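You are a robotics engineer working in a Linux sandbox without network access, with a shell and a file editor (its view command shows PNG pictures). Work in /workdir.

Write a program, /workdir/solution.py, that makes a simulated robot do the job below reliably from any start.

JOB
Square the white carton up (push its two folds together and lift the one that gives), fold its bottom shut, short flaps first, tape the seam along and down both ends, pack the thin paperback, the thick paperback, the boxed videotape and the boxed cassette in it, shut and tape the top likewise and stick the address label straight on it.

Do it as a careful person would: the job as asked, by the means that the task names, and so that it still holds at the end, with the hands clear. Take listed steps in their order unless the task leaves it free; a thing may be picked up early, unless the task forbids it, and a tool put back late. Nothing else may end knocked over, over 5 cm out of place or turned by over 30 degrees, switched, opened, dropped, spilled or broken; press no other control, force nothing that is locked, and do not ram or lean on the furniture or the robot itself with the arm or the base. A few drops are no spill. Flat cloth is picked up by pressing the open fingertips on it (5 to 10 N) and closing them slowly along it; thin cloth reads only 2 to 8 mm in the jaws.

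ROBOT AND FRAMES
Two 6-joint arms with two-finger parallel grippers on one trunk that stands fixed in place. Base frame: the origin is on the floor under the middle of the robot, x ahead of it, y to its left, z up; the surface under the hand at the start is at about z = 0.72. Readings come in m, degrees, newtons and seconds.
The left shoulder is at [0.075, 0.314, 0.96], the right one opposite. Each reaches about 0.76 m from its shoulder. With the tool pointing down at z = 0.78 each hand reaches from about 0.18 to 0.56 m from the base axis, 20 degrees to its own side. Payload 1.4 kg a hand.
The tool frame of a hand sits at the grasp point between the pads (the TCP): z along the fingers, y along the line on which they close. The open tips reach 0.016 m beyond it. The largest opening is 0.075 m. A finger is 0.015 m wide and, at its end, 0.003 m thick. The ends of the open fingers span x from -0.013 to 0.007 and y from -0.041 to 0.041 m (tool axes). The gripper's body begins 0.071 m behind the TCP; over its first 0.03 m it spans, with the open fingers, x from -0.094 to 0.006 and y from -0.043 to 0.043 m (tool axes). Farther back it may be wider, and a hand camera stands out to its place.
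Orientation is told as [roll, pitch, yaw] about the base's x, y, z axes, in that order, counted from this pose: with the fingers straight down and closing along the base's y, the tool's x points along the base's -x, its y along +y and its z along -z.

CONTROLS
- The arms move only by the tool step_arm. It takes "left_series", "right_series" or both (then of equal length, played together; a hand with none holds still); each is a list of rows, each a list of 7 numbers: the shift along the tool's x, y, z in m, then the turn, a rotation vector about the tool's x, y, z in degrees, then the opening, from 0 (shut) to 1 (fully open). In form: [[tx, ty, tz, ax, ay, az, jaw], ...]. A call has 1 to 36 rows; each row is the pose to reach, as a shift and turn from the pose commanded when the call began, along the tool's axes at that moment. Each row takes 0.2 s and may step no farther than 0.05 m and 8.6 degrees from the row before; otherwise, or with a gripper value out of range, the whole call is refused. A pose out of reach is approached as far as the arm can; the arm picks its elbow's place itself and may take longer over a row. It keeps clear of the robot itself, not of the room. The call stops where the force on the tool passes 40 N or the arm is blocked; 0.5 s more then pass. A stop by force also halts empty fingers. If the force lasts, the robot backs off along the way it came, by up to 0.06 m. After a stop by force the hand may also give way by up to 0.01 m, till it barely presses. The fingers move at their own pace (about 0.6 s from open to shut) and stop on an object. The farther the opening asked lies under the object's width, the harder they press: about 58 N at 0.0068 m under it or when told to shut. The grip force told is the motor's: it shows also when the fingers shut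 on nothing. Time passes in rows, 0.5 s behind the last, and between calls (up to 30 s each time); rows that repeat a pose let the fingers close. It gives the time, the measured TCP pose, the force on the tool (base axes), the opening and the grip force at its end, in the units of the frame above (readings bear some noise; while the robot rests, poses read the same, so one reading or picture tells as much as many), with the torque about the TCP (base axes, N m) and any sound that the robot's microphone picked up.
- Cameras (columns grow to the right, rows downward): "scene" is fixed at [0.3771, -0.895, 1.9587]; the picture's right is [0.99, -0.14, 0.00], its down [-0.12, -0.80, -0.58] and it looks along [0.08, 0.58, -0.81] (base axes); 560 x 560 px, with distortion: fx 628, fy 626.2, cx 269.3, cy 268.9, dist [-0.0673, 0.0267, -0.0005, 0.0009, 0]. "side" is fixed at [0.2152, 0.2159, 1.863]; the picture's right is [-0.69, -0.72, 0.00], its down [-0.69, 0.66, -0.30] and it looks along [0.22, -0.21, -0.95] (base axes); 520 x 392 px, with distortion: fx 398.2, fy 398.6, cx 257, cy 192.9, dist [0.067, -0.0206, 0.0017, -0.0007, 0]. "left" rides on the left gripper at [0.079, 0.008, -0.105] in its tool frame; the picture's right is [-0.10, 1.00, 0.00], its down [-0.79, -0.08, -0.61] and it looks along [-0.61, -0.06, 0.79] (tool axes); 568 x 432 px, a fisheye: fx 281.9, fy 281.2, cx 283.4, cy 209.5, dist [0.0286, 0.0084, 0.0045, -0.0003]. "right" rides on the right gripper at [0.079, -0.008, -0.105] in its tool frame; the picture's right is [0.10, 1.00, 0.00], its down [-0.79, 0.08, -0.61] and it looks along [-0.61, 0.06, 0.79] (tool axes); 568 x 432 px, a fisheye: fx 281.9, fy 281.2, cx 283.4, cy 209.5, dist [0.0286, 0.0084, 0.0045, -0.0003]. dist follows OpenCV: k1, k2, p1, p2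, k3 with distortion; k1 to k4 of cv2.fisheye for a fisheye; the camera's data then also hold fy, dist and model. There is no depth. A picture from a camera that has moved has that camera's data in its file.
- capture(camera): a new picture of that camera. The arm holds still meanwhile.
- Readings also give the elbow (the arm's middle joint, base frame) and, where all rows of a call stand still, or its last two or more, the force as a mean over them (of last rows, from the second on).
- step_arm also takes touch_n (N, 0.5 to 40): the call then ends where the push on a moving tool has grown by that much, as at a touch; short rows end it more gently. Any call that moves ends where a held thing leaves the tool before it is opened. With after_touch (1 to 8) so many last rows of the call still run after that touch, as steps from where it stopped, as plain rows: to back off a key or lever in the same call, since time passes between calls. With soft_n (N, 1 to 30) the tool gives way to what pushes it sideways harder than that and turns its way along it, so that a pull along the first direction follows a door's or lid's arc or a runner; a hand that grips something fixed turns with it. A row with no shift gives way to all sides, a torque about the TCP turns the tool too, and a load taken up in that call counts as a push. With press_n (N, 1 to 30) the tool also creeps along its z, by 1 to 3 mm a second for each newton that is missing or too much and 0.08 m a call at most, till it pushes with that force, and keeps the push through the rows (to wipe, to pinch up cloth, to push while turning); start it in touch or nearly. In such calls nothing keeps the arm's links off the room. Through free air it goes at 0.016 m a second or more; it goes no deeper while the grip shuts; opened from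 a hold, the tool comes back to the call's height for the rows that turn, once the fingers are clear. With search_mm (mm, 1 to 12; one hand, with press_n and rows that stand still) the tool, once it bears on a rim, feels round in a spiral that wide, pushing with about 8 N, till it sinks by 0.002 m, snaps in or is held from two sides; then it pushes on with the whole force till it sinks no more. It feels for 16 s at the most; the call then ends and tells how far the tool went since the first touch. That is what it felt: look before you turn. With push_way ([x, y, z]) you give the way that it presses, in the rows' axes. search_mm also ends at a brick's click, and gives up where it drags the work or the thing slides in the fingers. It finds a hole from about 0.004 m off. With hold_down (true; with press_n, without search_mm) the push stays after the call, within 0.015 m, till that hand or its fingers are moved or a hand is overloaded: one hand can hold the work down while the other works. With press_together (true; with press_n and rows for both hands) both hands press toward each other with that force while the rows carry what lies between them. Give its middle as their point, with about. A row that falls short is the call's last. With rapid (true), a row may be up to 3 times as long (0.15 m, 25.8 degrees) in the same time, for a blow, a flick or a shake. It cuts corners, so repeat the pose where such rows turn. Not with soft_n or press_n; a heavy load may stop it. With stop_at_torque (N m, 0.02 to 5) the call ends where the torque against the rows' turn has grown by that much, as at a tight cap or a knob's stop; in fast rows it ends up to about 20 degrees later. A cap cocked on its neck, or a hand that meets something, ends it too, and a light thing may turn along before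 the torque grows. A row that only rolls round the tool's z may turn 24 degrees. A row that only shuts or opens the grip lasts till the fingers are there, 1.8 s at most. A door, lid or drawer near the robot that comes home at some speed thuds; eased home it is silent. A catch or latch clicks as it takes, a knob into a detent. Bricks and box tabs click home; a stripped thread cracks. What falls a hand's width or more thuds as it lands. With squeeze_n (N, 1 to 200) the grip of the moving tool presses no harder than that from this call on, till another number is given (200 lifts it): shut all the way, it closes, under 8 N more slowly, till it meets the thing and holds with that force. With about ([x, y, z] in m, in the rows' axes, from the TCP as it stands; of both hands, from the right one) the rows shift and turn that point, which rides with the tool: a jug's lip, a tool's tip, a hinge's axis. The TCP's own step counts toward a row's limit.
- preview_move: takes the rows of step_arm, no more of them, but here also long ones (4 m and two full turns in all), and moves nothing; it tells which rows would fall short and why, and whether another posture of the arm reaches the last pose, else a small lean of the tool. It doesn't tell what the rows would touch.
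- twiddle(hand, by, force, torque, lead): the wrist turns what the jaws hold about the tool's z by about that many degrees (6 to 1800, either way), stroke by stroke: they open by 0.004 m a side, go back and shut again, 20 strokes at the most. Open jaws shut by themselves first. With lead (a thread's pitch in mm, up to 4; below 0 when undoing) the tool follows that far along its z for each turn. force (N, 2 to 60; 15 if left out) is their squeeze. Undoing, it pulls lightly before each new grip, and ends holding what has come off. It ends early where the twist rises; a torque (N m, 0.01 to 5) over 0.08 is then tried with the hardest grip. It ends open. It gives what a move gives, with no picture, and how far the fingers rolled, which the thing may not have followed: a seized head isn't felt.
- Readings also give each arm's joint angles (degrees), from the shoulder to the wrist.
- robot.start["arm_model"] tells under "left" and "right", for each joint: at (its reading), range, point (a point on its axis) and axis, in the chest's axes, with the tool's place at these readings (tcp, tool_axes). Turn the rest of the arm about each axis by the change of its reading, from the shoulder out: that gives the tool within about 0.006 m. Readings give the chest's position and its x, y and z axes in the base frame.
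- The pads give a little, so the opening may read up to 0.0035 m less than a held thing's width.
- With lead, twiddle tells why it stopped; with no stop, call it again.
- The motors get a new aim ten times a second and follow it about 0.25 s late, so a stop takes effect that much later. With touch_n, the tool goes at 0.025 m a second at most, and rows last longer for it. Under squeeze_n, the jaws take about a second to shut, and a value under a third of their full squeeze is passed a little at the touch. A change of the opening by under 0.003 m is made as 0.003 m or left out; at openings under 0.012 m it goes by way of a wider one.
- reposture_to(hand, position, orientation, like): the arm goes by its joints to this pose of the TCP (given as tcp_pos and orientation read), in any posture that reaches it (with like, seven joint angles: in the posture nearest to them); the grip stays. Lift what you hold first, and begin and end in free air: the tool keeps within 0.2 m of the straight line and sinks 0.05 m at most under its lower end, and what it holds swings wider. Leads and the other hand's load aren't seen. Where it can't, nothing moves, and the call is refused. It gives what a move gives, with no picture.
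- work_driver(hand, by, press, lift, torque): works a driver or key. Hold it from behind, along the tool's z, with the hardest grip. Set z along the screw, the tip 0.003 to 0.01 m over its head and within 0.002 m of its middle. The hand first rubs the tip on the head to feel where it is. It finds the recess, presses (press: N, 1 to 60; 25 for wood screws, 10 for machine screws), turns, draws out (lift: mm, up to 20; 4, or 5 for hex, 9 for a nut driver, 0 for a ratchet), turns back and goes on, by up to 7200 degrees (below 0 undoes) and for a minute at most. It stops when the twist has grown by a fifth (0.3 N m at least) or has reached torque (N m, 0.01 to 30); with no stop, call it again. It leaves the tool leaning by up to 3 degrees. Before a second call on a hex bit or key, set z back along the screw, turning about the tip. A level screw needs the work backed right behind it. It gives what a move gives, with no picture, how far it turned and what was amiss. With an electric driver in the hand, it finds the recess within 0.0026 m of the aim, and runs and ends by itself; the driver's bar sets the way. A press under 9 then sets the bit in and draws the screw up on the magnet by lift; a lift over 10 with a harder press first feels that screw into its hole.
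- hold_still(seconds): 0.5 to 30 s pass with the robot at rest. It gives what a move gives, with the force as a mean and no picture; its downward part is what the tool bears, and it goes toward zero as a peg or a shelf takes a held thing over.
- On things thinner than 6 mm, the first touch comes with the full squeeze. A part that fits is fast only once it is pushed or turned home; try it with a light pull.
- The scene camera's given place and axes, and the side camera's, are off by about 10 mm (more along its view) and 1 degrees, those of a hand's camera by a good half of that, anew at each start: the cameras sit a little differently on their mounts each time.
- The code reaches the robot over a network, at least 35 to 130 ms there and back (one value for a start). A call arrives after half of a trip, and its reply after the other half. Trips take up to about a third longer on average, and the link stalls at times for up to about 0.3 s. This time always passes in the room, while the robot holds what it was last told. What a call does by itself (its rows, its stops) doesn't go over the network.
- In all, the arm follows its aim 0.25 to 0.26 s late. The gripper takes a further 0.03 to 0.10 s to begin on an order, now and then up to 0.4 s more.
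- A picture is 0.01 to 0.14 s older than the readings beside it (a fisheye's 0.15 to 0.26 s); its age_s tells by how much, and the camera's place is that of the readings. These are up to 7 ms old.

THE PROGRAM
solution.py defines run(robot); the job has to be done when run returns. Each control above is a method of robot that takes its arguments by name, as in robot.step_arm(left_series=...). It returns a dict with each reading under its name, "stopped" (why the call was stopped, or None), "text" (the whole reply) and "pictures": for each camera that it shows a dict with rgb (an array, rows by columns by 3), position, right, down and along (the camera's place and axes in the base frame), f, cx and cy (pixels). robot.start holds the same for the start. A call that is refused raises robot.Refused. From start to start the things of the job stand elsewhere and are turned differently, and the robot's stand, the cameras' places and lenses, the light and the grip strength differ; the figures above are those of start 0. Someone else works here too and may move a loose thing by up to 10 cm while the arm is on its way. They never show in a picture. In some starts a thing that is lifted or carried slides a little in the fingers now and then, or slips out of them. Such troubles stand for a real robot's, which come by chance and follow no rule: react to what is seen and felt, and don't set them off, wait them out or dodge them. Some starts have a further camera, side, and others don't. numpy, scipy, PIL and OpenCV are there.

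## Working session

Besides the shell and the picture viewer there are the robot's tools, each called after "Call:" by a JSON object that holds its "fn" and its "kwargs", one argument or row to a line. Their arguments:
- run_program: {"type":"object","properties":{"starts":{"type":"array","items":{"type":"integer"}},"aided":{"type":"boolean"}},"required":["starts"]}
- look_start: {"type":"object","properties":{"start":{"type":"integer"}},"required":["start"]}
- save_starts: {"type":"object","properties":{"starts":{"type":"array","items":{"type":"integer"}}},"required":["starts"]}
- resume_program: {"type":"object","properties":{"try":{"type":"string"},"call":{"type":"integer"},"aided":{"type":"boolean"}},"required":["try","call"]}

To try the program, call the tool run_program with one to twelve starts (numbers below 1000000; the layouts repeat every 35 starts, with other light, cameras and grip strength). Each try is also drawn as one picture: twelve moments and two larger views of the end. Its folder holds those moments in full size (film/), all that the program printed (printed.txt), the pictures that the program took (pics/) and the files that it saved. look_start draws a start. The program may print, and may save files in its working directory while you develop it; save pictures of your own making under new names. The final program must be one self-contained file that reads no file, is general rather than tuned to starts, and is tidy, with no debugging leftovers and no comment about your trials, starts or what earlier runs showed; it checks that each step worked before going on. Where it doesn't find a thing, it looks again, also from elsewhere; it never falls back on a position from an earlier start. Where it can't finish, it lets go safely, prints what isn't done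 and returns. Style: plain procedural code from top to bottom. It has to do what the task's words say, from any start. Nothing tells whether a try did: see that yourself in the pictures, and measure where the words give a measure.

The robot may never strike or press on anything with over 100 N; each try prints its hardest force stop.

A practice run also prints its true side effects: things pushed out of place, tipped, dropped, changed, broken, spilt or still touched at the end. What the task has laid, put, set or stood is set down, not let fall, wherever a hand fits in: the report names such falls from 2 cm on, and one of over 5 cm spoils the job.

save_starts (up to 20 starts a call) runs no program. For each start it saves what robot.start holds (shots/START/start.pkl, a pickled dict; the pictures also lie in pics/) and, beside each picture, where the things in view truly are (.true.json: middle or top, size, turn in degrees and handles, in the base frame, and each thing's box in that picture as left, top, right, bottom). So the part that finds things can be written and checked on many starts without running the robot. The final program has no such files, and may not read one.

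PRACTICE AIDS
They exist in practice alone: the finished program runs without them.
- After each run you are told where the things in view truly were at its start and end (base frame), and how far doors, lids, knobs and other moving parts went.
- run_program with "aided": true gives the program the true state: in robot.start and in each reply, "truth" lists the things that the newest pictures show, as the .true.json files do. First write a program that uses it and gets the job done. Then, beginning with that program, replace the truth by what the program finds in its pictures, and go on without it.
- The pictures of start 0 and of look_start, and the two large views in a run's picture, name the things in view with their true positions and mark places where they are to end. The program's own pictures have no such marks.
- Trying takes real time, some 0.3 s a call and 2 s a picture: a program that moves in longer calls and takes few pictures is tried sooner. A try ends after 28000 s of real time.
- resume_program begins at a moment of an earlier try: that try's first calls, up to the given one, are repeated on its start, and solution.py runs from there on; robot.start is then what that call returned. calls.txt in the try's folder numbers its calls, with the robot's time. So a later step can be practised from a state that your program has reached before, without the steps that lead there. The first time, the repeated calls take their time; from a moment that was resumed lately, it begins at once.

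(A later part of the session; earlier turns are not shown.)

Call:
{"fn": "run_program", "kwargs": {
  "starts": [77,78,79,80,81,82,83,84,85,86,87,88],
  "aided": true
}}

```text
start 77: the program ran to its end; ended at 1105 s after 798 calls; force stops 0; side effects: none; picture: runs/110_start77/film.png
truly, at the start (base frame, m): white carton middle [0.507, 0.041, 0.722], turned -103.0 degrees; thin paperback middle [0.629, 0.469, 0.782], turned -113.0 degrees; white carton inside top [0.452, 0.053, 0.798], turned -103.0 degrees; thick paperback middle [0.607, 0.417, 0.783], turned -113.0 degrees; boxed videotape middle [0.584, 0.362, 0.78], turned -113.0 degrees; boxed cassette middle [0.563, 0.314, 0.763], turned -113.0 degrees; address label middle [0.457, -0.455, 0.803], turned -86.0 degrees; white carton back bottom flap middle [0.375, -0.083, 0.731], turned to 0.0 degrees (shut 90.0, open 0.0); white carton right bottom flap middle [0.371, -0.118, 0.724], turned to -0.0 degrees (shut 90.0, open 0.0); white carton front bottom flap middle [0.409, 0.063, 0.722], turned to 0.0 degrees (shut 90.0, open 0.0); white carton left bottom flap middle [0.42, 0.097, 0.728], turned to 0.0 degrees (shut 90.0, open 0.0); white carton back wall middle [0.474, -0.105, 0.731], turned to 178.0 degrees (shut 90.0, open 0.0); white carton right wall middle [0.466, -0.14, 0.724], turned to 2.0 degrees (shut 90.0, open 0.0); white carton left wall middle [0.515, 0.075, 0.728], turned to 2.0 degrees (shut 90.0, open 0.0); white carton back top flap middle [0.573, -0.128, 0.731], turned to 0.0 degrees (shut 90.0, open 0.0); white carton front top flap middle [0.606, 0.018, 0.722], turned to 0.0 degrees (shut 90.0, open 0.0)
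truly, at the end (base frame, m): white carton middle [0.523, -0.027, 0.785], turned -94.0 degrees; address label middle [0.425, -0.021, 0.85], turned -5.0 degrees; white carton right top flap middle [0.441, -0.095, 0.844], turned to 89.8 degrees (shut 90.0, open 0.0); white carton back top flap middle [0.408, -0.018, 0.848], turned to 90.2 degrees (shut 90.0, open 0.0); white carton right wall middle [0.438, -0.133, 0.785], turned to 89.9 degrees (shut 90.0, open 0.0); white carton left top flap middle [0.452, 0.052, 0.844], turned to 89.8 degrees (shut 90.0, open 0.0); white carton back wall middle [0.37, -0.015, 0.785], turned to 90.1 degrees (shut 90.0, open 0.0); white carton left wall middle [0.455, 0.09, 0.785], turned to 89.9 degrees (shut 90.0, open 0.0); white carton front top flap middle [0.485, -0.024, 0.848], turned to 90.1 degrees (shut 90.0, open 0.0); blue tape gun middle [0.506, -0.31, 0.757], turned 5.0 degrees; label feeder middle [0.484, -0.453, 0.765], turned -86.0 degrees; taping board middle [0.518, -0.383, 0.724], turned -86.0 degrees; order rack middle [0.59, 0.385, 0.735], turned -112.0 degrees
truly, parts that move: white carton back bottom flap turns from 90 (shut) to 0 (open) degrees: 0 at the start, -9.6 to 90.3 on the way, 90 at the end; white carton right bottom flap turns from 90 (shut) to 0 (open) degrees: -0 at the start, -0.2 to 119.4 on the way, 89.7 at the end; white carton front bottom flap turns from 90 (shut) to 0 (open) degrees: 0 at the start, -3.2 to 90.3 on the way, 90 at the end; white carton left bottom flap turns from 90 (shut) to 0 (open) degrees: 0 at the start, -0.1 to 103.9 on the way, 89.7 at the end; white carton back wall turns from 90 (shut) to 0 (open) degrees: 178 at the start, 45 to 178 on the way, 90.1 at the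 end; white carton right wall turns from 90 (shut) to 0 (open) degrees: 2 at the start, 2 to 135 on the way, 89.9 at the end; white carton left wall turns from 90 (shut) to 0 (open) degrees: 2 at the start, 2 to 135 on the way, 89.9 at the end; white carton back top flap turns from 90 (shut) to 0 (open) degrees: 0 at the start, -2 to 90.3 on the way, 90.2 at the end
The carton is packed, taped and labelled.

start 78: the program ran to its end; ended at 1173 s after 815 calls; force stops 0; side effects: none; picture: runs/110_start78/film.png
truly, at the start (base frame, m): white carton middle [0.406, 0.115, 0.722], turned -94.0 degrees; thin paperback middle [0.517, 0.347, 0.782], turned 143.0 degrees; white carton inside top [0.349, 0.119, 0.798], turned -94.0 degrees; thick paperback middle [0.472, 0.381, 0.783], turned 143.0 degrees; boxed videotape middle [0.424, 0.416, 0.78], turned 143.0 degrees; boxed cassette middle [0.382, 0.448, 0.763], turned 143.0 degrees; address label middle [0.395, -0.394, 0.803], turned -92.0 degrees; white carton back bottom flap middle [0.295, -0.028, 0.731], turned to 0.0 degrees (shut 90.0, open 0.0); white carton back wall middle [0.397, -0.035, 0.731], turned to 178.0 degrees (shut 90.0, open 0.0); white carton front bottom flap middle [0.305, 0.122, 0.722], turned to 0.0 degrees (shut 90.0, open 0.0); white carton left bottom flap middle [0.311, 0.156, 0.728], turned to 0.0 degrees (shut 90.0, open 0.0); white carton left wall middle [0.409, 0.15, 0.728], turned to 2.0 degrees (shut 90.0, open 0.0); white carton back top flap middle [0.498, -0.041, 0.731], turned to 0.0 degrees (shut 90.0, open 0.0); white carton front top flap middle [0.507, 0.109, 0.722], turned to 0.0 degrees (shut 90.0, open 0.0); white carton left top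 flap middle [0.506, 0.144, 0.728], turned to 0.0 degrees (shut 90.0, open 0.0); order rack middle [0.449, 0.397, 0.735], turned 143.0 degrees
truly, at the end (base frame, m): white carton middle [0.495, -0.026, 0.785], turned -91.0 degrees; address label middle [0.393, -0.025, 0.85], turned -1.0 degrees; white carton right top flap middle [0.416, -0.098, 0.844], turned to 89.8 degrees (shut 90.0, open 0.0); white carton back top flap middle [0.379, -0.024, 0.848], turned to 90.1 degrees (shut 90.0, open 0.0); white carton left top flap middle [0.42, 0.049, 0.844], turned to 89.8 degrees (shut 90.0, open 0.0); white carton right wall middle [0.415, -0.136, 0.785], turned to 89.8 degrees (shut 90.0, open 0.0); white carton left wall middle [0.42, 0.087, 0.785], turned to 89.8 degrees (shut 90.0, open 0.0); white carton front top flap middle [0.456, -0.025, 0.848], turned to 90.1 degrees (shut 90.0, open 0.0); white carton back wall middle [0.341, -0.023, 0.785], turned to 90.2 degrees (shut 90.0, open 0.0); blue tape gun middle [0.457, -0.256, 0.757], turned 0.0 degrees; label feeder middle [0.421, -0.395, 0.765], turned -92.0 degrees; taping board middle [0.462, -0.328, 0.724], turned -92.0 degrees; order rack middle [0.45, 0.397, 0.735], turned 143.0 degrees
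truly, parts that move: white carton back bottom flap turns from 90 (shut) to 0 (open) degrees: 0 at the start, -36.8 to 90.3 on the way, 90 at the end; white carton back wall turns from 90 (shut) to 0 (open) degrees: 178 at the start, 45 to 178 on the way, 90.2 at the end; white carton front bottom flap turns from 90 (shut) to 0 (open) degrees: 0 at the start, -2.8 to 90.3 on the way, 90 at the end; white carton left bottom flap turns from 90 (shut) to 0 (open) degrees: 0 at the start, -2 to 112.1 on the way, 89.7 at the end; white carton left wall turns from 90 (shut) to 0 (open) degrees: 2 at the start, 2 to 135.1 on the way, 89.8 at the end; white carton back top flap turns from 90 (shut) to 0 (open) degrees: 0 at the start, -1.7 to 90.3 on the way, 90.1 at the end; white carton front top flap turns from 90 (shut) to 0 (open) degrees: 0 at the start, -9.6 to 90.3 on the way, 90.1 at the end; white carton left top flap turns from 90 (shut) to 0 (open) degrees: 0 at the start, 0 to 94.1 on the way, 89.8 at the end
The carton is packed, taped and labelled.

start 79: the program ran to its end; ended at 1290 s after 840 calls; force stops 0; side effects: none; picture: runs/110_start79/film.png
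truly, at the start (base frame, m): white carton middle [0.495, 0.045, 0.722], turned -90.0 degrees; thin paperback middle [0.639, 0.417, 0.782], turned -132.0 degrees; white carton inside top [0.437, 0.045, 0.798], turned -90.0 degrees; thick paperback middle [0.601, 0.375, 0.783], turned -132.0 degrees; boxed videotape middle [0.561, 0.331, 0.78], turned -132.0 degrees; boxed cassette middle [0.525, 0.292, 0.763], turned -132.0 degrees; address label middle [0.445, -0.448, 0.803], turned -90.0 degrees; white carton back bottom flap middle [0.393, -0.105, 0.731], turned to 0.0 degrees (shut 90.0, open 0.0); white carton front bottom flap middle [0.393, 0.045, 0.722], turned to 0.0 degrees (shut 90.0, open 0.0); white carton right bottom flap middle [0.397, -0.14, 0.724], turned to -0.0 degrees (shut 90.0, open 0.0); white carton left bottom flap middle [0.397, 0.08, 0.728], turned to 0.0 degrees (shut 90.0, open 0.0); white carton back wall middle [0.494, -0.105, 0.731], turned to 178.0 degrees (shut 90.0, open 0.0); white carton right wall middle [0.494, -0.14, 0.724], turned to 2.0 degrees (shut 90.0, open 0.0); white carton left wall middle [0.495, 0.08, 0.728], turned to 2.0 degrees (shut 90.0, open 0.0); white carton back top flap middle [0.596, -0.105, 0.731], turned to 0.0 degrees (shut 90.0, open 0.0); white carton front top flap middle [0.596, 0.045, 0.722], turned to 0.0 degrees (shut 90.0, open 0.0)
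truly, at the end (base frame, m): white carton middle [0.52, -0.038, 0.785], turned -95.0 degrees; address label middle [0.422, -0.029, 0.85], turned -5.0 degrees; white carton right top flap middle [0.438, -0.105, 0.844], turned to 89.8 degrees (shut 90.0, open 0.0); white carton back top flap middle [0.405, -0.029, 0.848], turned to 90.1 degrees (shut 90.0, open 0.0); white carton left top flap middle [0.449, 0.041, 0.844], turned to 89.8 degrees (shut 90.0, open 0.0); white carton right wall middle [0.435, -0.143, 0.785], turned to 89.8 degrees (shut 90.0, open 0.0); white carton left wall middle [0.452, 0.08, 0.785], turned to 89.8 degrees (shut 90.0, open 0.0); white carton back wall middle [0.367, -0.026, 0.785], turned to 90.2 degrees (shut 90.0, open 0.0); white carton front top flap middle [0.482, -0.035, 0.848], turned to 90.1 degrees (shut 90.0, open 0.0); blue tape gun middle [0.504, -0.31, 0.757], turned 2.0 degrees; label feeder middle [0.471, -0.448, 0.765], turned -90.0 degrees; taping board middle [0.51, -0.38, 0.724], turned -90.0 degrees; order rack middle [0.581, 0.35, 0.735], turned -131.0 degrees
truly, parts that move: white carton back bottom flap turns from 90 (shut) to 0 (open) degrees: 0 at the start, -15.1 to 90.3 on the way, 90 at the end; white carton front bottom flap turns from 90 (shut) to 0 (open) degrees: 0 at the start, -2.7 to 90.3 on the way, 90 at the end; white carton right bottom flap turns from 90 (shut) to 0 (open) degrees: -0 at the start, -0 to 121.2 on the way, 89.7 at the end; white carton left bottom flap turns from 90 (shut) to 0 (open) degrees: 0 at the start, -0.9 to 107.2 on the way, 89.7 at the end; white carton back wall turns from 90 (shut) to 0 (open) degrees: 178 at the start, 45 to 178 on the way, 90.2 at the end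; white carton right wall turns from 90 (shut) to 0 (open) degrees: 2 at the start, 2 to 135 on the way, 89.8 at the end; white carton left wall turns from 90 (shut) to 0 (open) degrees: 2 at the start, 2 to 135 on the way, 89.8 at the end; white carton back top flap turns from 90 (shut) to 0 (open) degrees: 0 at the start, -1.2 to 90.3 on the way, 90.1 at the end
The carton is packed, taped and labelled.

start 80: the program ran to its end; ended at 1183 s after 821 calls; force stops 0; side effects: none; picture: runs/110_start80/film.png
truly, at the start (base frame, m): white carton middle [0.428, 0.04, 0.722], turned -74.0 degrees; thin paperback middle [0.43, 0.245, 0.782], turned 103.0 degrees; white carton inside top [0.373, 0.024, 0.798], turned -74.0 degrees; thick paperback middle [0.417, 0.299, 0.783], turned 103.0 degrees; boxed videotape middle [0.403, 0.357, 0.78], turned 103.0 degrees; boxed cassette middle [0.391, 0.409, 0.763], turned 103.0 degrees; address label middle [0.387, -0.458, 0.803], turned -89.0 degrees; white carton front bottom flap middle [0.331, 0.012, 0.722], turned to 0.0 degrees (shut 90.0, open 0.0); white carton back bottom flap middle [0.372, -0.132, 0.731], turned to 0.0 degrees (shut 90.0, open 0.0); white carton left bottom flap middle [0.325, 0.047, 0.728], turned to 0.0 degrees (shut 90.0, open 0.0); white carton right bottom flap middle [0.385, -0.165, 0.724], turned to -0.0 degrees (shut 90.0, open 0.0); white carton back wall middle [0.469, -0.104, 0.731], turned to 178.0 degrees (shut 90.0, open 0.0); white carton left wall middle [0.419, 0.073, 0.728], turned to 2.0 degrees (shut 90.0, open 0.0); white carton right wall middle [0.479, -0.138, 0.724], turned to 2.0 degrees (shut 90.0, open 0.0); order rack middle [0.41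, 0.327, 0.735], turned 103.0 degrees; white carton left top flap middle [0.512, 0.1, 0.728], turned to 0.0 degrees (shut 90.0, open 0.0)
truly, at the end (base frame, m): white carton middle [0.497, -0.025, 0.785], turned -95.0 degrees; address label middle [0.397, -0.019, 0.85], turned -5.0 degrees; white carton right top flap middle [0.414, -0.092, 0.844], turned to 89.8 degrees (shut 90.0, open 0.0); white carton left top flap middle [0.428, 0.055, 0.844], turned to 89.8 degrees (shut 90.0, open 0.0); white carton right wall middle [0.41, -0.13, 0.785], turned to 89.6 degrees (shut 90.0, open 0.0); white carton back top flap middle [0.382, -0.015, 0.848], turned to 90.1 degrees (shut 90.0, open 0.0); white carton left wall middle [0.431, 0.093, 0.785], turned to 89.6 degrees (shut 90.0, open 0.0); white carton front top flap middle [0.459, -0.022, 0.848], turned to 90.1 degrees (shut 90.0, open 0.0); white carton back wall middle [0.344, -0.012, 0.785], turned to 90.4 degrees (shut 90.0, open 0.0); blue tape gun middle [0.442, -0.315, 0.757], turned 3.0 degrees; order rack middle [0.41, 0.327, 0.735], turned 103.0 degrees; taping board middle [0.451, -0.389, 0.724], turned -89.0 degrees; label feeder middle [0.414, -0.458, 0.765], turned -89.0 degrees
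truly, parts that move: white carton front bottom flap turns from 90 (shut) to 0 (open) degrees: 0 at the start, -2 to 90.3 on the way, 90.1 at the end; white carton back bottom flap turns from 90 (shut) to 0 (open) degrees: 0 at the start, -20.9 to 90.3 on the way, 90 at the end; white carton left bottom flap turns from 90 (shut) to 0 (open) degrees: 0 at the start, 0 to 105 on the way, 89.7 at the end; white carton right bottom flap turns from 90 (shut) to 0 (open) degrees: -0 at the start, -0.9 to 116.4 on the way, 89.7 at the end; white carton back wall turns from 90 (shut) to 0 (open) degrees: 178 at the start, 45 to 178 on the way, 90.4 at the end; white carton left wall turns from 90 (shut) to 0 (open) degrees: 2 at the start, 2 to 135 on the way, 89.6 at the end; white carton right wall turns from 90 (shut) to 0 (open) degrees: 2 at the start, 2 to 135 on the way, 89.6 at the end; white carton left top flap turns from 90 (shut) to 0 (open) degrees: 0 at the start, 0 to 94.1 on the way, 89.8 at the end
The carton is packed, taped and labelled.

start 81: the program ran to its end; ended at 1221 s after 879 calls; force stops 0; side effects: none; picture: runs/110_start81/film.png
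truly, at the start (base frame, m): white carton middle [0.448, 0.067, 0.722], turned -54.0 degrees; thin paperback middle [0.423, 0.429, 0.782], turned -76.0 degrees; white carton inside top [0.402, 0.034, 0.798], turned -54.0 degrees; thick paperback middle [0.436, 0.375, 0.783], turned -76.0 degrees; boxed videotape middle [0.451, 0.317, 0.78], turned -76.0 degrees; boxed cassette middle [0.463, 0.265, 0.763], turned -76.0 degrees; address label middle [0.436, -0.452, 0.803], turned -84.0 degrees; white carton left bottom flap middle [0.349, 0.038, 0.728], turned to 0.0 degrees (shut 90.0, open 0.0); white carton front bottom flap middle [0.366, 0.007, 0.722], turned to 0.0 degrees (shut 90.0, open 0.0); white carton back bottom flap middle [0.455, -0.113, 0.731], turned to 0.0 degrees (shut 90.0, open 0.0); white carton left wall middle [0.427, 0.096, 0.728], turned to 2.0 degrees (shut 90.0, open 0.0); white carton right bottom flap middle [0.479, -0.139, 0.724], turned to -0.0 degrees (shut 90.0, open 0.0); white carton back wall middle [0.537, -0.053, 0.731], turned to 178.0 degrees (shut 90.0, open 0.0); order rack middle [0.443, 0.347, 0.735], turned -76.0 degrees; white carton right wall middle [0.558, -0.082, 0.724], turned to 2.0 degrees (shut 90.0, open 0.0); white carton left top flap middle [0.505, 0.154, 0.728], turned to 0.0 degrees (shut 90.0, open 0.0)
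truly, at the end (base frame, m): white carton middle [0.503, -0.034, 0.785], turned -94.0 degrees; address label middle [0.405, -0.025, 0.85], turned -4.0 degrees; white carton right top flap middle [0.421, -0.102, 0.844], turned to 89.8 degrees (shut 90.0, open 0.0); white carton left top flap middle [0.432, 0.045, 0.844], turned to 89.8 degrees (shut 90.0, open 0.0); white carton back top flap middle [0.388, -0.026, 0.848], turned to 90.1 degrees (shut 90.0, open 0.0); white carton right wall middle [0.418, -0.14, 0.785], turned to 89.7 degrees (shut 90.0, open 0.0); white carton left wall middle [0.434, 0.083, 0.785], turned to 89.7 degrees (shut 90.0, open 0.0); white carton front top flap middle [0.465, -0.031, 0.848], turned to 90.1 degrees (shut 90.0, open 0.0); white carton back wall middle [0.35, -0.024, 0.785], turned to 90.3 degrees (shut 90.0, open 0.0); blue tape gun middle [0.494, -0.308, 0.757], turned 7.0 degrees; order rack middle [0.443, 0.347, 0.735], turned -76.0 degrees; label feeder middle [0.462, -0.449, 0.765], turned -84.0 degrees; taping board middle [0.494, -0.377, 0.724], turned -84.0 degrees
truly, parts that move: white carton left bottom flap turns from 90 (shut) to 0 (open) degrees: 0 at the start, -1.5 to 104.5 on the way, 89.7 at the end; white carton front bottom flap turns from 90 (shut) to 0 (open) degrees: 0 at the start, -3.7 to 90.3 on the way, 90 at the end; white carton back bottom flap turns from 90 (shut) to 0 (open) degrees: 0 at the start, -14.5 to 90.3 on the way, 90 at the end; white carton left wall turns from 90 (shut) to 0 (open) degrees: 2 at the start, 2 to 135 on the way, 89.7 at the end; white carton right bottom flap turns from 90 (shut) to 0 (open) degrees: -0 at the start, -1.3 to 117.9 on the way, 89.7 at the end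; white carton back wall turns from 90 (shut) to 0 (open) degrees: 178 at the start, 45 to 178 on the way, 90.3 at the end; white carton right wall turns from 90 (shut) to 0 (open) degrees: 2 at the start, 2 to 135 on the way, 89.7 at the end; white carton left top flap turns from 90 (shut) to 0 (open) degrees: 0 at the start, 0 to 94.1 on the way, 89.8 at the end
The carton is packed, taped and labelled.

start 82: the program ran to its end; ended at 1095 s after 767 calls; force stops 0; side effects: none; picture: runs/110_start82/film.png
truly, at the start (base frame, m): white carton middle [0.495, 0.045, 0.722], turned -90.0 degrees; thin paperback middle [0.573, 0.428, 0.782], turned -94.0 degrees; white carton inside top [0.437, 0.045, 0.798], turned -90.0 degrees; thick paperback middle [0.569, 0.372, 0.783], turned -94.0 degrees; boxed videotape middle [0.565, 0.312, 0.78], turned -94.0 degrees; boxed cassette middle [0.562, 0.259, 0.763], turned -94.0 degrees; address label middle [0.445, -0.448, 0.803], turned -90.0 degrees; white carton back bottom flap middle [0.393, -0.105, 0.731], turned to 0.0 degrees (shut 90.0, open 0.0); white carton front bottom flap middle [0.393, 0.045, 0.722], turned to 0.0 degrees (shut 90.0, open 0.0); white carton left bottom flap middle [0.397, 0.08, 0.728], turned to 0.0 degrees (shut 90.0, open 0.0); white carton back wall middle [0.494, -0.105, 0.731], turned to 178.0 degrees (shut 90.0, open 0.0); white carton left wall middle [0.495, 0.08, 0.728], turned to 2.0 degrees (shut 90.0, open 0.0); white carton back top flap middle [0.596, -0.105, 0.731], turned to 0.0 degrees (shut 90.0, open 0.0); blue tape gun middle [0.508, -0.306, 0.757], turned 2.0 degrees; white carton front top flap middle [0.596, 0.045, 0.722], turned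 to 0.0 degrees (shut 90.0, open 0.0); white carton left top flap middle [0.592, 0.08, 0.728], turned to 0.0 degrees (shut 90.0, open 0.0)
truly, at the end (base frame, m): white carton middle [0.524, -0.029, 0.785], turned -96.0 degrees; address label middle [0.425, -0.021, 0.85], turned -6.0 degrees; white carton right top flap middle [0.44, -0.095, 0.844], turned to 89.9 degrees (shut 90.0, open 0.0); white carton back top flap middle [0.408, -0.019, 0.848], turned to 90.2 degrees (shut 90.0, open 0.0); white carton right wall middle [0.436, -0.133, 0.785], turned to 89.6 degrees (shut 90.0, open 0.0); white carton left top flap middle [0.454, 0.051, 0.844], turned to 89.9 degrees (shut 90.0, open 0.0); white carton left wall middle [0.458, 0.089, 0.785], turned to 89.6 degrees (shut 90.0, open 0.0); white carton back wall middle [0.37, -0.015, 0.785], turned to 90.4 degrees (shut 90.0, open 0.0); white carton front top flap middle [0.486, -0.025, 0.848], turned to 90.1 degrees (shut 90.0, open 0.0); blue tape gun middle [0.504, -0.309, 0.757], turned 1.0 degrees; label feeder middle [0.471, -0.448, 0.765], turned -90.0 degrees; taping board middle [0.51, -0.38, 0.724], turned -90.0 degrees; order rack middle [0.567, 0.344, 0.735], turned -94.0 degrees
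truly, parts that move: white carton back bottom flap turns from 90 (shut) to 0 (open) degrees: 0 at the start, -16.4 to 90.3 on the way, 90 at the end; white carton front bottom flap turns from 90 (shut) to 0 (open) degrees: 0 at the start, -2.2 to 90.3 on the way, 90 at the end; white carton left bottom flap turns from 90 (shut) to 0 (open) degrees: 0 at the start, -1.6 to 105.6 on the way, 89.7 at the end; white carton back wall turns from 90 (shut) to 0 (open) degrees: 178 at the start, 45 to 178 on the way, 90.4 at the end; white carton left wall turns from 90 (shut) to 0 (open) degrees: 2 at the start, 2 to 135.1 on the way, 89.6 at the end; white carton back top flap turns from 90 (shut) to 0 (open) degrees: 0 at the start, -1.8 to 90.3 on the way, 90.2 at the end; white carton front top flap turns from 90 (shut) to 0 (open) degrees: 0 at the start, -11.6 to 90.3 on the way, 90.1 at the end; white carton left top flap turns from 90 (shut) to 0 (open) degrees: 0 at the start, 0 to 94.1 on the way, 89.9 at the end
The carton is packed, taped and labelled.

start 83: the program ran to its end; ended at 1297 s after 925 calls; force stops 0; side effects: none; picture: runs/110_start83/film.png
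truly, at the start (base frame, m): white carton middle [0.506, 0.174, 0.722], turned -64.0 degrees; thin paperback middle [0.318, 0.458, 0.782], turned -13.0 degrees; white carton inside top [0.455, 0.149, 0.798], turned -64.0 degrees; thick paperback middle [0.373, 0.445, 0.783], turned -13.0 degrees; boxed videotape middle [0.431, 0.432, 0.78], turned -13.0 degrees; boxed cassette middle [0.482, 0.419, 0.763], turned -13.0 degrees; address label middle [0.424, -0.37, 0.803], turned -88.0 degrees; order rack middle [0.4, 0.439, 0.735], turned -13.0 degrees; white carton back bottom flap middle [0.48, -0.005, 0.731], turned to 0.0 degrees (shut 90.0, open 0.0); white carton front bottom flap middle [0.415, 0.13, 0.722], turned to 0.0 degrees (shut 90.0, open 0.0); white carton left bottom flap middle [0.403, 0.164, 0.728], turned to 0.0 degrees (shut 90.0, open 0.0); white carton left wall middle [0.491, 0.206, 0.728], turned to 2.0 degrees (shut 90.0, open 0.0); blue tape gun middle [0.482, -0.226, 0.757], turned 4.0 degrees; white carton back wall middle [0.571, 0.039, 0.731], turned to 178.0 degrees (shut 90.0, open 0.0); white carton left top flap middle [0.579, 0.248, 0.728], turned to 0.0 degrees (shut 90.0, open 0.0); white carton front top flap middle [0.598, 0.218, 0.722], turned to 0.0 degrees (shut 90.0, open 0.0)
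truly, at the end (base frame, m): white carton middle [0.504, -0.025, 0.785], turned -94.0 degrees; address label middle [0.405, -0.023, 0.85], turned -4.0 degrees; white carton right top flap middle [0.422, -0.092, 0.844], turned to 89.8 degrees (shut 90.0, open 0.0); white carton back top flap middle [0.389, -0.016, 0.848], turned to 90.1 degrees (shut 90.0, open 0.0); white carton right wall middle [0.419, -0.13, 0.785], turned to 89.8 degrees (shut 90.0, open 0.0); white carton left top flap middle [0.433, 0.054, 0.844], turned to 89.8 degrees (shut 90.0, open 0.0); white carton left wall middle [0.436, 0.093, 0.785], turned to 89.8 degrees (shut 90.0, open 0.0); white carton front top flap middle [0.466, -0.022, 0.848], turned to 90.1 degrees (shut 90.0, open 0.0); white carton back wall middle [0.351, -0.013, 0.785], turned to 90.2 degrees (shut 90.0, open 0.0); blue tape gun middle [0.483, -0.227, 0.757], turned 2.0 degrees; label feeder middle [0.45, -0.369, 0.765], turned -88.0 degrees; taping board middle [0.486, -0.3, 0.724], turned -88.0 degrees; order rack middle [0.4, 0.439, 0.735], turned -13.0 degrees
truly, parts that move: white carton back bottom flap turns from 90 (shut) to 0 (open) degrees: 0 at the start, -9.5 to 90.3 on the way, 90 at the end; white carton front bottom flap turns from 90 (shut) to 0 (open) degrees: 0 at the start, -6.8 to 90.3 on the way, 90.1 at the end; white carton left bottom flap turns from 90 (shut) to 0 (open) degrees: 0 at the start, -1.7 to 104.4 on the way, 89.7 at the end; white carton left wall turns from 90 (shut) to 0 (open) degrees: 2 at the start, 2 to 135 on the way, 89.8 at the end; white carton back wall turns from 90 (shut) to 0 (open) degrees: 178 at the start, 45 to 178 on the way, 90.2 at the end; white carton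 left top flap turns from 90 (shut) to 0 (open) degrees: 0 at the start, 0 to 94 on the way, 89.8 at the end; white carton front top flap turns from 90 (shut) to 0 (open) degrees: 0 at the start, -7.7 to 90.3 on the way, 90.1 at the end; white carton right bottom flap turns from 90 (shut) to 0 (open) degrees: -0 at the start, -0 to 118.9 on the way, 89.7 at the end
The carton is packed, taped and labelled.

start 84: the program ran to its end; ended at 1212 s after 820 calls; force stops 0; side effects: none; picture: runs/110_start84/film.png
truly, at the start (base frame, m): white carton middle [0.487, 0.041, 0.722], turned -80.0 degrees; thin paperback middle [0.624, 0.331, 0.782], turned -178.0 degrees; white carton inside top [0.43, 0.032, 0.798], turned -80.0 degrees; thick paperback middle [0.568, 0.329, 0.783], turned -178.0 degrees; boxed videotape middle [0.509, 0.327, 0.78], turned -178.0 degrees; boxed cassette middle [0.456, 0.325, 0.763], turned -178.0 degrees; address label middle [0.44, -0.452, 0.803], turned -87.0 degrees; label feeder middle [0.466, -0.451, 0.765], turned -87.0 degrees; taping board middle [0.502, -0.381, 0.724], turned -87.0 degrees; blue tape gun middle [0.497, -0.307, 0.757], turned 5.0 degrees; white carton right bottom flap middle [0.421, -0.157, 0.724], turned to -0.0 degrees (shut 90.0, open 0.0); white carton back bottom flap middle [0.412, -0.123, 0.731], turned to 0.0 degrees (shut 90.0, open 0.0)
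truly, at the end (base frame, m): white carton middle [0.526, -0.068, 0.785], turned -97.0 degrees; address label middle [0.429, -0.056, 0.85], turned -7.0 degrees; white carton right top flap middle [0.442, -0.132, 0.844], turned to 89.8 degrees (shut 90.0, open 0.0); white carton back top flap middle [0.412, -0.055, 0.848], turned to 90.1 degrees (shut 90.0, open 0.0); white carton right wall middle [0.437, -0.17, 0.785], turned to 89.8 degrees (shut 90.0, open 0.0); white carton back wall middle [0.374, -0.05, 0.785], turned to 90.2 degrees (shut 90.0, open 0.0); white carton front top flap middle [0.488, -0.063, 0.848], turned to 90.1 degrees (shut 90.0, open 0.0); white carton left top flap middle [0.458, 0.014, 0.844], turned to 89.8 degrees (shut 90.0, open 0.0); white carton left wall middle [0.463, 0.052, 0.785], turned to 89.8 degrees (shut 90.0, open 0.0); blue tape gun middle [0.491, -0.307, 0.757], turned 4.0 degrees; order rack middle [0.538, 0.328, 0.735], turned -177.0 degrees; label feeder middle [0.467, -0.451, 0.765], turned -87.0 degrees; taping board middle [0.502, -0.381, 0.724], turned -87.0 degrees
truly, parts that move: white carton right bottom flap turns from 90 (shut) to 0 (open) degrees: -0 at the start, -0 to 121.2 on the way, 89.7 at the end; white carton back bottom flap turns from 90 (shut) to 0 (open) degrees: 0 at the start, -17.9 to 90.3 on the way, 90 at the end; white carton back wall turns from 90 (shut) to 0 (open) degrees: 178 at the start, 45 to 178 on the way, 90.2 at the end; white carton right wall turns from 90 (shut) to 0 (open) degrees: 2 at the start, 2 to 135.1 on the way, 89.8 at the end; white carton left bottom flap turns from 90 (shut) to 0 (open) degrees: 0 at the start, 0 to 105.4 on the way, 89.7 at the end; white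 carton front bottom flap turns from 90 (shut) to 0 (open) degrees: 0 at the start, -1.4 to 90.3 on the way, 90.1 at the end; white carton left wall turns from 90 (shut) to 0 (open) degrees: 2 at the start, 2 to 135.1 on the way, 89.8 at the end; white carton back top flap turns from 90 (shut) to 0 (open) degrees: 0 at the start, -0.8 to 90.3 on the way, 90.1 at the end
The carton is packed, taped and labelled.

start 85: the program ran to its end; ended at 1176 s after 787 calls; force stops 0; side effects: none; picture: runs/110_start85/film.png
truly, at the start (base frame, m): white carton middle [0.484, 0.135, 0.722], turned -65.0 degrees; thin paperback middle [0.465, 0.397, 0.782], turned -179.0 degrees; white carton inside top [0.433, 0.111, 0.798], turned -65.0 degrees; thick paperback middle [0.409, 0.396, 0.783], turned -179.0 degrees; boxed videotape middle [0.35, 0.395, 0.78], turned -179.0 degrees; boxed cassette middle [0.297, 0.395, 0.763], turned -179.0 degrees; address label middle [0.397, -0.404, 0.803], turned -92.0 degrees; white carton front bottom flap middle [0.393, 0.092, 0.722], turned to 0.0 degrees (shut 90.0, open 0.0); white carton left bottom flap middle [0.381, 0.125, 0.728], turned to 0.0 degrees (shut 90.0, open 0.0); white carton back bottom flap middle [0.457, -0.044, 0.731], turned to 0.0 degrees (shut 90.0, open 0.0); order rack middle [0.381, 0.396, 0.735], turned -179.0 degrees; white carton left wall middle [0.469, 0.167, 0.728], turned to 2.0 degrees (shut 90.0, open 0.0); white carton back wall middle [0.548, 0.0, 0.731], turned to 178.0 degrees (shut 90.0, open 0.0); blue tape gun middle [0.466, -0.265, 0.757], turned 0.0 degrees; white carton left top flap middle [0.557, 0.209, 0.728], turned to 0.0 degrees (shut 90.0, open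 0.0); white carton front top flap middle [0.576, 0.179, 0.722], turned to 0.0 degrees (shut 90.0, open 0.0)
truly, at the end (base frame, m): white carton middle [0.495, -0.025, 0.785], turned -94.0 degrees; address label middle [0.396, -0.019, 0.85], turned -3.0 degrees; white carton right top flap middle [0.413, -0.095, 0.844], turned to 89.9 degrees (shut 90.0, open 0.0); white carton back top flap middle [0.379, -0.019, 0.848], turned to 90.2 degrees (shut 90.0, open 0.0); white carton left top flap middle [0.423, 0.052, 0.844], turned to 89.9 degrees (shut 90.0, open 0.0); white carton right wall middle [0.411, -0.133, 0.785], turned to 89.4 degrees (shut 90.0, open 0.0); white carton left wall middle [0.425, 0.091, 0.785], turned to 89.4 degrees (shut 90.0, open 0.0); white carton front top flap middle [0.457, -0.023, 0.848], turned to 90.1 degrees (shut 90.0, open 0.0); white carton back wall middle [0.341, -0.017, 0.785], turned to 90.6 degrees (shut 90.0, open 0.0); blue tape gun middle [0.464, -0.279, 0.757], turned -3.0 degrees; label feeder middle [0.423, -0.405, 0.765], turned -92.0 degrees; order rack middle [0.382, 0.396, 0.735], turned -179.0 degrees; taping board middle [0.465, -0.339, 0.724], turned -92.0 degrees
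truly, parts that move: white carton front bottom flap turns from 90 (shut) to 0 (open) degrees: 0 at the start, -4.1 to 90.3 on the way, 90 at the end; white carton left bottom flap turns from 90 (shut) to 0 (open) degrees: 0 at the start, -1.7 to 105.6 on the way, 89.7 at the end; white carton back bottom flap turns from 90 (shut) to 0 (open) degrees: 0 at the start, -19.3 to 90.3 on the way, 90 at the end; white carton left wall turns from 90 (shut) to 0 (open) degrees: 2 at the start, 2 to 135 on the way, 89.4 at the end; white carton back wall turns from 90 (shut) to 0 (open) degrees: 178 at the start, 45 to 178 on the way, 90.6 at the end; white carton left top flap turns from 90 (shut) to 0 (open) degrees: 0 at the start, -0.1 to 94.1 on the way, 89.9 at the end; white carton front top flap turns from 90 (shut) to 0 (open) degrees: 0 at the start, -17.4 to 90.3 on the way, 90.1 at the end; white carton right bottom flap turns from 90 (shut) to 0 (open) degrees: -0 at the start, -0 to 120.6 on the way, 89.7 at the end
The carton is packed, taped and labelled.

start 86: the program ran to its end; ended at 1067 s after 756 calls; force stops 0; side effects: none; picture: runs/110_start86/film.png
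truly, at the start (base frame, m): white carton middle [0.395, 0.081, 0.722], turned -79.0 degrees; thin paperback middle [0.384, 0.371, 0.782], turned -17.0 degrees; white carton inside top [0.339, 0.07, 0.798], turned -79.0 degrees; thick paperback middle [0.438, 0.355, 0.783], turned -17.0 degrees; boxed videotape middle [0.495, 0.338, 0.78], turned -17.0 degrees; boxed cassette middle [0.545, 0.323, 0.763], turned -17.0 degrees; address label middle [0.439, -0.511, 0.803], turned -81.0 degrees; white carton back bottom flap middle [0.324, -0.086, 0.731], turned to 0.0 degrees (shut 90.0, open 0.0); white carton right bottom flap middle [0.334, -0.119, 0.724], turned to -0.0 degrees (shut 90.0, open 0.0); white carton front bottom flap middle [0.295, 0.062, 0.722], turned to 0.0 degrees (shut 90.0, open 0.0); white carton back wall middle [0.423, -0.066, 0.731], turned to 178.0 degrees (shut 90.0, open 0.0); white carton left bottom flap middle [0.293, 0.097, 0.728], turned to 0.0 degrees (shut 90.0, open 0.0); white carton right wall middle [0.43, -0.101, 0.724], turned to 2.0 degrees (shut 90.0, open 0.0); white carton left wall middle [0.388, 0.115, 0.728], turned to 2.0 degrees (shut 90.0, open 0.0); white carton back top flap middle [0.523, -0.047, 0.731], turned to 0.0 degrees (shut 90.0, open 0.0); white carton right top flap middle [0.526, -0.082, 0.724], turned to -0.0 degrees (shut 90.0, open 0.0)
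truly, at the end (base frame, m): white carton middle [0.501, -0.027, 0.785], turned -94.0 degrees; address label middle [0.404, -0.021, 0.85], turned -5.0 degrees; white carton right top flap middle [0.42, -0.095, 0.844], turned to 89.8 degrees (shut 90.0, open 0.0); white carton left top flap middle [0.43, 0.052, 0.844], turned to 89.8 degrees (shut 90.0, open 0.0); white carton back top flap middle [0.386, -0.019, 0.848], turned to 90.1 degrees (shut 90.0, open 0.0); white carton right wall middle [0.417, -0.133, 0.785], turned to 89.9 degrees (shut 90.0, open 0.0); white carton left wall middle [0.432, 0.09, 0.785], turned to 89.9 degrees (shut 90.0, open 0.0); white carton front top flap middle [0.463, -0.024, 0.848], turned to 90.1 degrees (shut 90.0, open 0.0); white carton back wall middle [0.348, -0.017, 0.785], turned to 90.1 degrees (shut 90.0, open 0.0); order rack middle [0.464, 0.347, 0.735], turned -17.0 degrees; blue tape gun middle [0.481, -0.361, 0.757], turned 10.0 degrees; taping board middle [0.494, -0.433, 0.724], turned -81.0 degrees; label feeder middle [0.465, -0.507, 0.765], turned -81.0 degrees
truly, parts that move: white carton back bottom flap turns from 90 (shut) to 0 (open) degrees: 0 at the start, -31.7 to 90.3 on the way, 90 at the end; white carton right bottom flap turns from 90 (shut) to 0 (open) degrees: -0 at the start, -1.4 to 121.9 on the way, 89.7 at the end; white carton front bottom flap turns from 90 (shut) to 0 (open) degrees: 0 at the start, -2.6 to 90.3 on the way, 90 at the end; white carton back wall turns from 90 (shut) to 0 (open) degrees: 178 at the start, 45 to 178 on the way, 90.1 at the end; white carton left bottom flap turns from 90 (shut) to 0 (open) degrees: 0 at the start, -0.2 to 105.5 on the way, 89.7 at the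 end; white carton right wall turns from 90 (shut) to 0 (open) degrees: 2 at the start, 2 to 135.1 on the way, 89.9 at the end; white carton left wall turns from 90 (shut) to 0 (open) degrees: 2 at the start, 2 to 135.1 on the way, 89.9 at the end; white carton back top flap turns from 90 (shut) to 0 (open) degrees: 0 at the start, -1.7 to 90.3 on the way, 90.1 at the end
The carton is packed, taped and labelled.

start 87: the program ran to its end; ended at 1072 s after 763 calls; force stops 0; side effects: none; picture: runs/110_start87/film.png
truly, at the start (base frame, m): white carton middle [0.416, 0.14, 0.722], turned -89.0 degrees; thin paperback middle [0.492, 0.366, 0.782], turned 132.0 degrees; white carton inside top [0.359, 0.138, 0.798], turned -89.0 degrees; thick paperback middle [0.454, 0.407, 0.783], turned 132.0 degrees; boxed videotape middle [0.414, 0.451, 0.78], turned 132.0 degrees; boxed cassette middle [0.378, 0.49, 0.763], turned 132.0 degrees; address label middle [0.365, -0.434, 0.803], turned -88.0 degrees; white carton back bottom flap middle [0.318, -0.012, 0.731], turned to 0.0 degrees (shut 90.0, open 0.0); white carton right bottom flap middle [0.323, -0.048, 0.724], turned to -0.0 degrees (shut 90.0, open 0.0); white carton back wall middle [0.419, -0.01, 0.731], turned to 178.0 degrees (shut 90.0, open 0.0); white carton front bottom flap middle [0.315, 0.137, 0.722], turned to 0.0 degrees (shut 90.0, open 0.0); white carton right wall middle [0.42, -0.046, 0.724], turned to 2.0 degrees (shut 90.0, open 0.0); white carton left bottom flap middle [0.318, 0.173, 0.728], turned to 0.0 degrees (shut 90.0, open 0.0); white carton left wall middle [0.415, 0.175, 0.728], turned to 2.0 degrees (shut 90.0, open 0.0); white carton back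 top flap middle [0.521, -0.008, 0.731], turned to 0.0 degrees (shut 90.0, open 0.0); white carton right top flap middle [0.517, -0.043, 0.724], turned to -0.0 degrees (shut 90.0, open 0.0)
truly, at the end (base frame, m): white carton middle [0.489, -0.034, 0.785], turned -96.0 degrees; address label middle [0.391, -0.022, 0.85], turned -6.0 degrees; white carton right top flap middle [0.405, -0.099, 0.844], turned to 89.8 degrees (shut 90.0, open 0.0); white carton left top flap middle [0.421, 0.048, 0.844], turned to 89.8 degrees (shut 90.0, open 0.0); white carton right wall middle [0.4, -0.137, 0.785], turned to 89.8 degrees (shut 90.0, open 0.0); white carton back top flap middle [0.374, -0.021, 0.848], turned to 90.2 degrees (shut 90.0, open 0.0); white carton left wall middle [0.425, 0.086, 0.785], turned to 89.8 degrees (shut 90.0, open 0.0); white carton front top flap middle [0.451, -0.03, 0.848], turned to 90.1 degrees (shut 90.0, open 0.0); white carton back wall middle [0.336, -0.017, 0.785], turned to 90.2 degrees (shut 90.0, open 0.0); blue tape gun middle [0.425, -0.292, 0.757], turned 2.0 degrees; label feeder middle [0.391, -0.434, 0.765], turned -88.0 degrees; taping board middle [0.428, -0.365, 0.724], turned -88.0 degrees; order rack middle [0.435, 0.428, 0.735], turned 132.0 degrees
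truly, parts that move: white carton back bottom flap turns from 90 (shut) to 0 (open) degrees: 0 at the start, -26 to 90.3 on the way, 90 at the end; white carton right bottom flap turns from 90 (shut) to 0 (open) degrees: -0 at the start, -0 to 118 on the way, 89.7 at the end; white carton back wall turns from 90 (shut) to 0 (open) degrees: 178 at the start, 45 to 178 on the way, 90.2 at the end; white carton front bottom flap turns from 90 (shut) to 0 (open) degrees: 0 at the start, -5.5 to 90.3 on the way, 90.1 at the end; white carton right wall turns from 90 (shut) to 0 (open) degrees: 2 at the start, 2 to 135.1 on the way, 89.8 at the end; white carton left bottom flap turns from 90 (shut) to 0 (open) degrees: 0 at the start, -2.2 to 103.2 on the way, 89.7 at the end; white carton left wall turns from 90 (shut) to 0 (open) degrees: 2 at the start, 2 to 135.1 on the way, 89.8 at the end; white carton back top flap turns from 90 (shut) to 0 (open) degrees: 0 at the start, -1.4 to 90.3 on the way, 90.2 at the end
The carton is packed, taped and labelled.

start 88: the program ran to its end; ended at 1161 s after 839 calls; force stops 1, the hardest at 346 N; side effects: tape board was pushed out of place; shop tee was pushed out of place; post label feed is still touched; picture: runs/110_start88/film.png
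truly, at the start (base frame, m): white carton middle [0.482, 0.01, 0.722], turned -106.0 degrees; thin paperback middle [0.668, 0.27, 0.782], turned -173.0 degrees; white carton inside top [0.428, 0.026, 0.798], turned -106.0 degrees; thick paperback middle [0.613, 0.264, 0.783], turned -173.0 degrees; boxed videotape middle [0.554, 0.256, 0.78], turned -173.0 degrees; boxed cassette middle [0.501, 0.25, 0.763], turned -173.0 degrees; address label middle [0.459, -0.506, 0.803], turned -89.0 degrees; white carton back bottom flap middle [0.343, -0.105, 0.731], turned to 0.0 degrees (shut 90.0, open 0.0); white carton right bottom flap middle [0.337, -0.14, 0.724], turned to -0.0 degrees (shut 90.0, open 0.0); white carton front bottom flap middle [0.385, 0.039, 0.722], turned to 0.0 degrees (shut 90.0, open 0.0); white carton back wall middle [0.44, -0.134, 0.731], turned to 178.0 degrees (shut 90.0, open 0.0); white carton left bottom flap middle [0.399, 0.071, 0.728], turned to 0.0 degrees (shut 90.0, open 0.0); white carton right wall middle [0.43, -0.168, 0.724], turned to 2.0 degrees (shut 90.0, open 0.0); white carton left wall middle [0.492, 0.044, 0.728], turned to 2.0 degrees (shut 90.0, open 0.0); white carton back top flap middle [0.537, -0.162, 0.731], turned to 0.0 degrees (shut 90.0, open 0.0); white carton right top flap middle [0.524, -0.195, 0.724], turned to -0.0 degrees (shut 90.0, open 0.0)
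truly, at the end (base frame, m): white carton middle [0.514, 0.015, 0.785], turned -95.0 degrees; address label middle [0.385, -0.311, 0.72], turned -115.0 degrees; white carton left top flap middle [0.444, 0.095, 0.844], turned to 89.9 degrees (shut 90.0, open 0.0); white carton right top flap middle [0.432, -0.052, 0.844], turned to 89.9 degrees (shut 90.0, open 0.0); white carton back top flap middle [0.399, 0.024, 0.848], turned to 90.0 degrees (shut 90.0, open 0.0); white carton left wall middle [0.447, 0.133, 0.785], turned to 89.9 degrees (shut 90.0, open 0.0); white carton right wall middle [0.429, -0.09, 0.785], turned to 89.9 degrees (shut 90.0, open 0.0); blue tape gun middle [0.444, -0.19, 0.747], turned 179.0 degrees; white carton back wall middle [0.361, 0.027, 0.785], turned to 90.1 degrees (shut 90.0, open 0.0); label feeder middle [0.027, -0.131, 0.893], turned 22.0 degrees; white carton front top flap middle [0.476, 0.018, 0.848], turned to 90.2 degrees (shut 90.0, open 0.0); order rack middle [0.584, 0.261, 0.735], turned -173.0 degrees
truly, parts that move: white carton back bottom flap turns from 90 (shut) to 0 (open) degrees: 0 at the start, -23.3 to 90.3 on the way, 90 at the end; white carton right bottom flap turns from 90 (shut) to 0 (open) degrees: -0 at the start, -0 to 117.8 on the way, 89.7 at the end; white carton front bottom flap turns from 90 (shut) to 0 (open) degrees: 0 at the start, -2.2 to 90.3 on the way, 90 at the end; white carton back wall turns from 90 (shut) to 0 (open) degrees: 178 at the start, 45 to 178 on the way, 90.1 at the end; white carton left bottom flap turns from 90 (shut) to 0 (open) degrees: 0 at the start, -3.1 to 103.8 on the way, 89.7 at the end; white carton right wall turns from 90 (shut) to 0 (open) degrees: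 2 at the start, 2 to 135.1 on the way, 89.9 at the end; white carton left wall turns from 90 (shut) to 0 (open) degrees: 2 at the start, 2 to 135.1 on the way, 89.9 at the end; white carton back top flap turns from 90 (shut) to 0 (open) degrees: 0 at the start, -1.4 to 90.3 on the way, 90 at the end
Stopped: the label doesn't lie on the carton. Not done: stick the label on.
```

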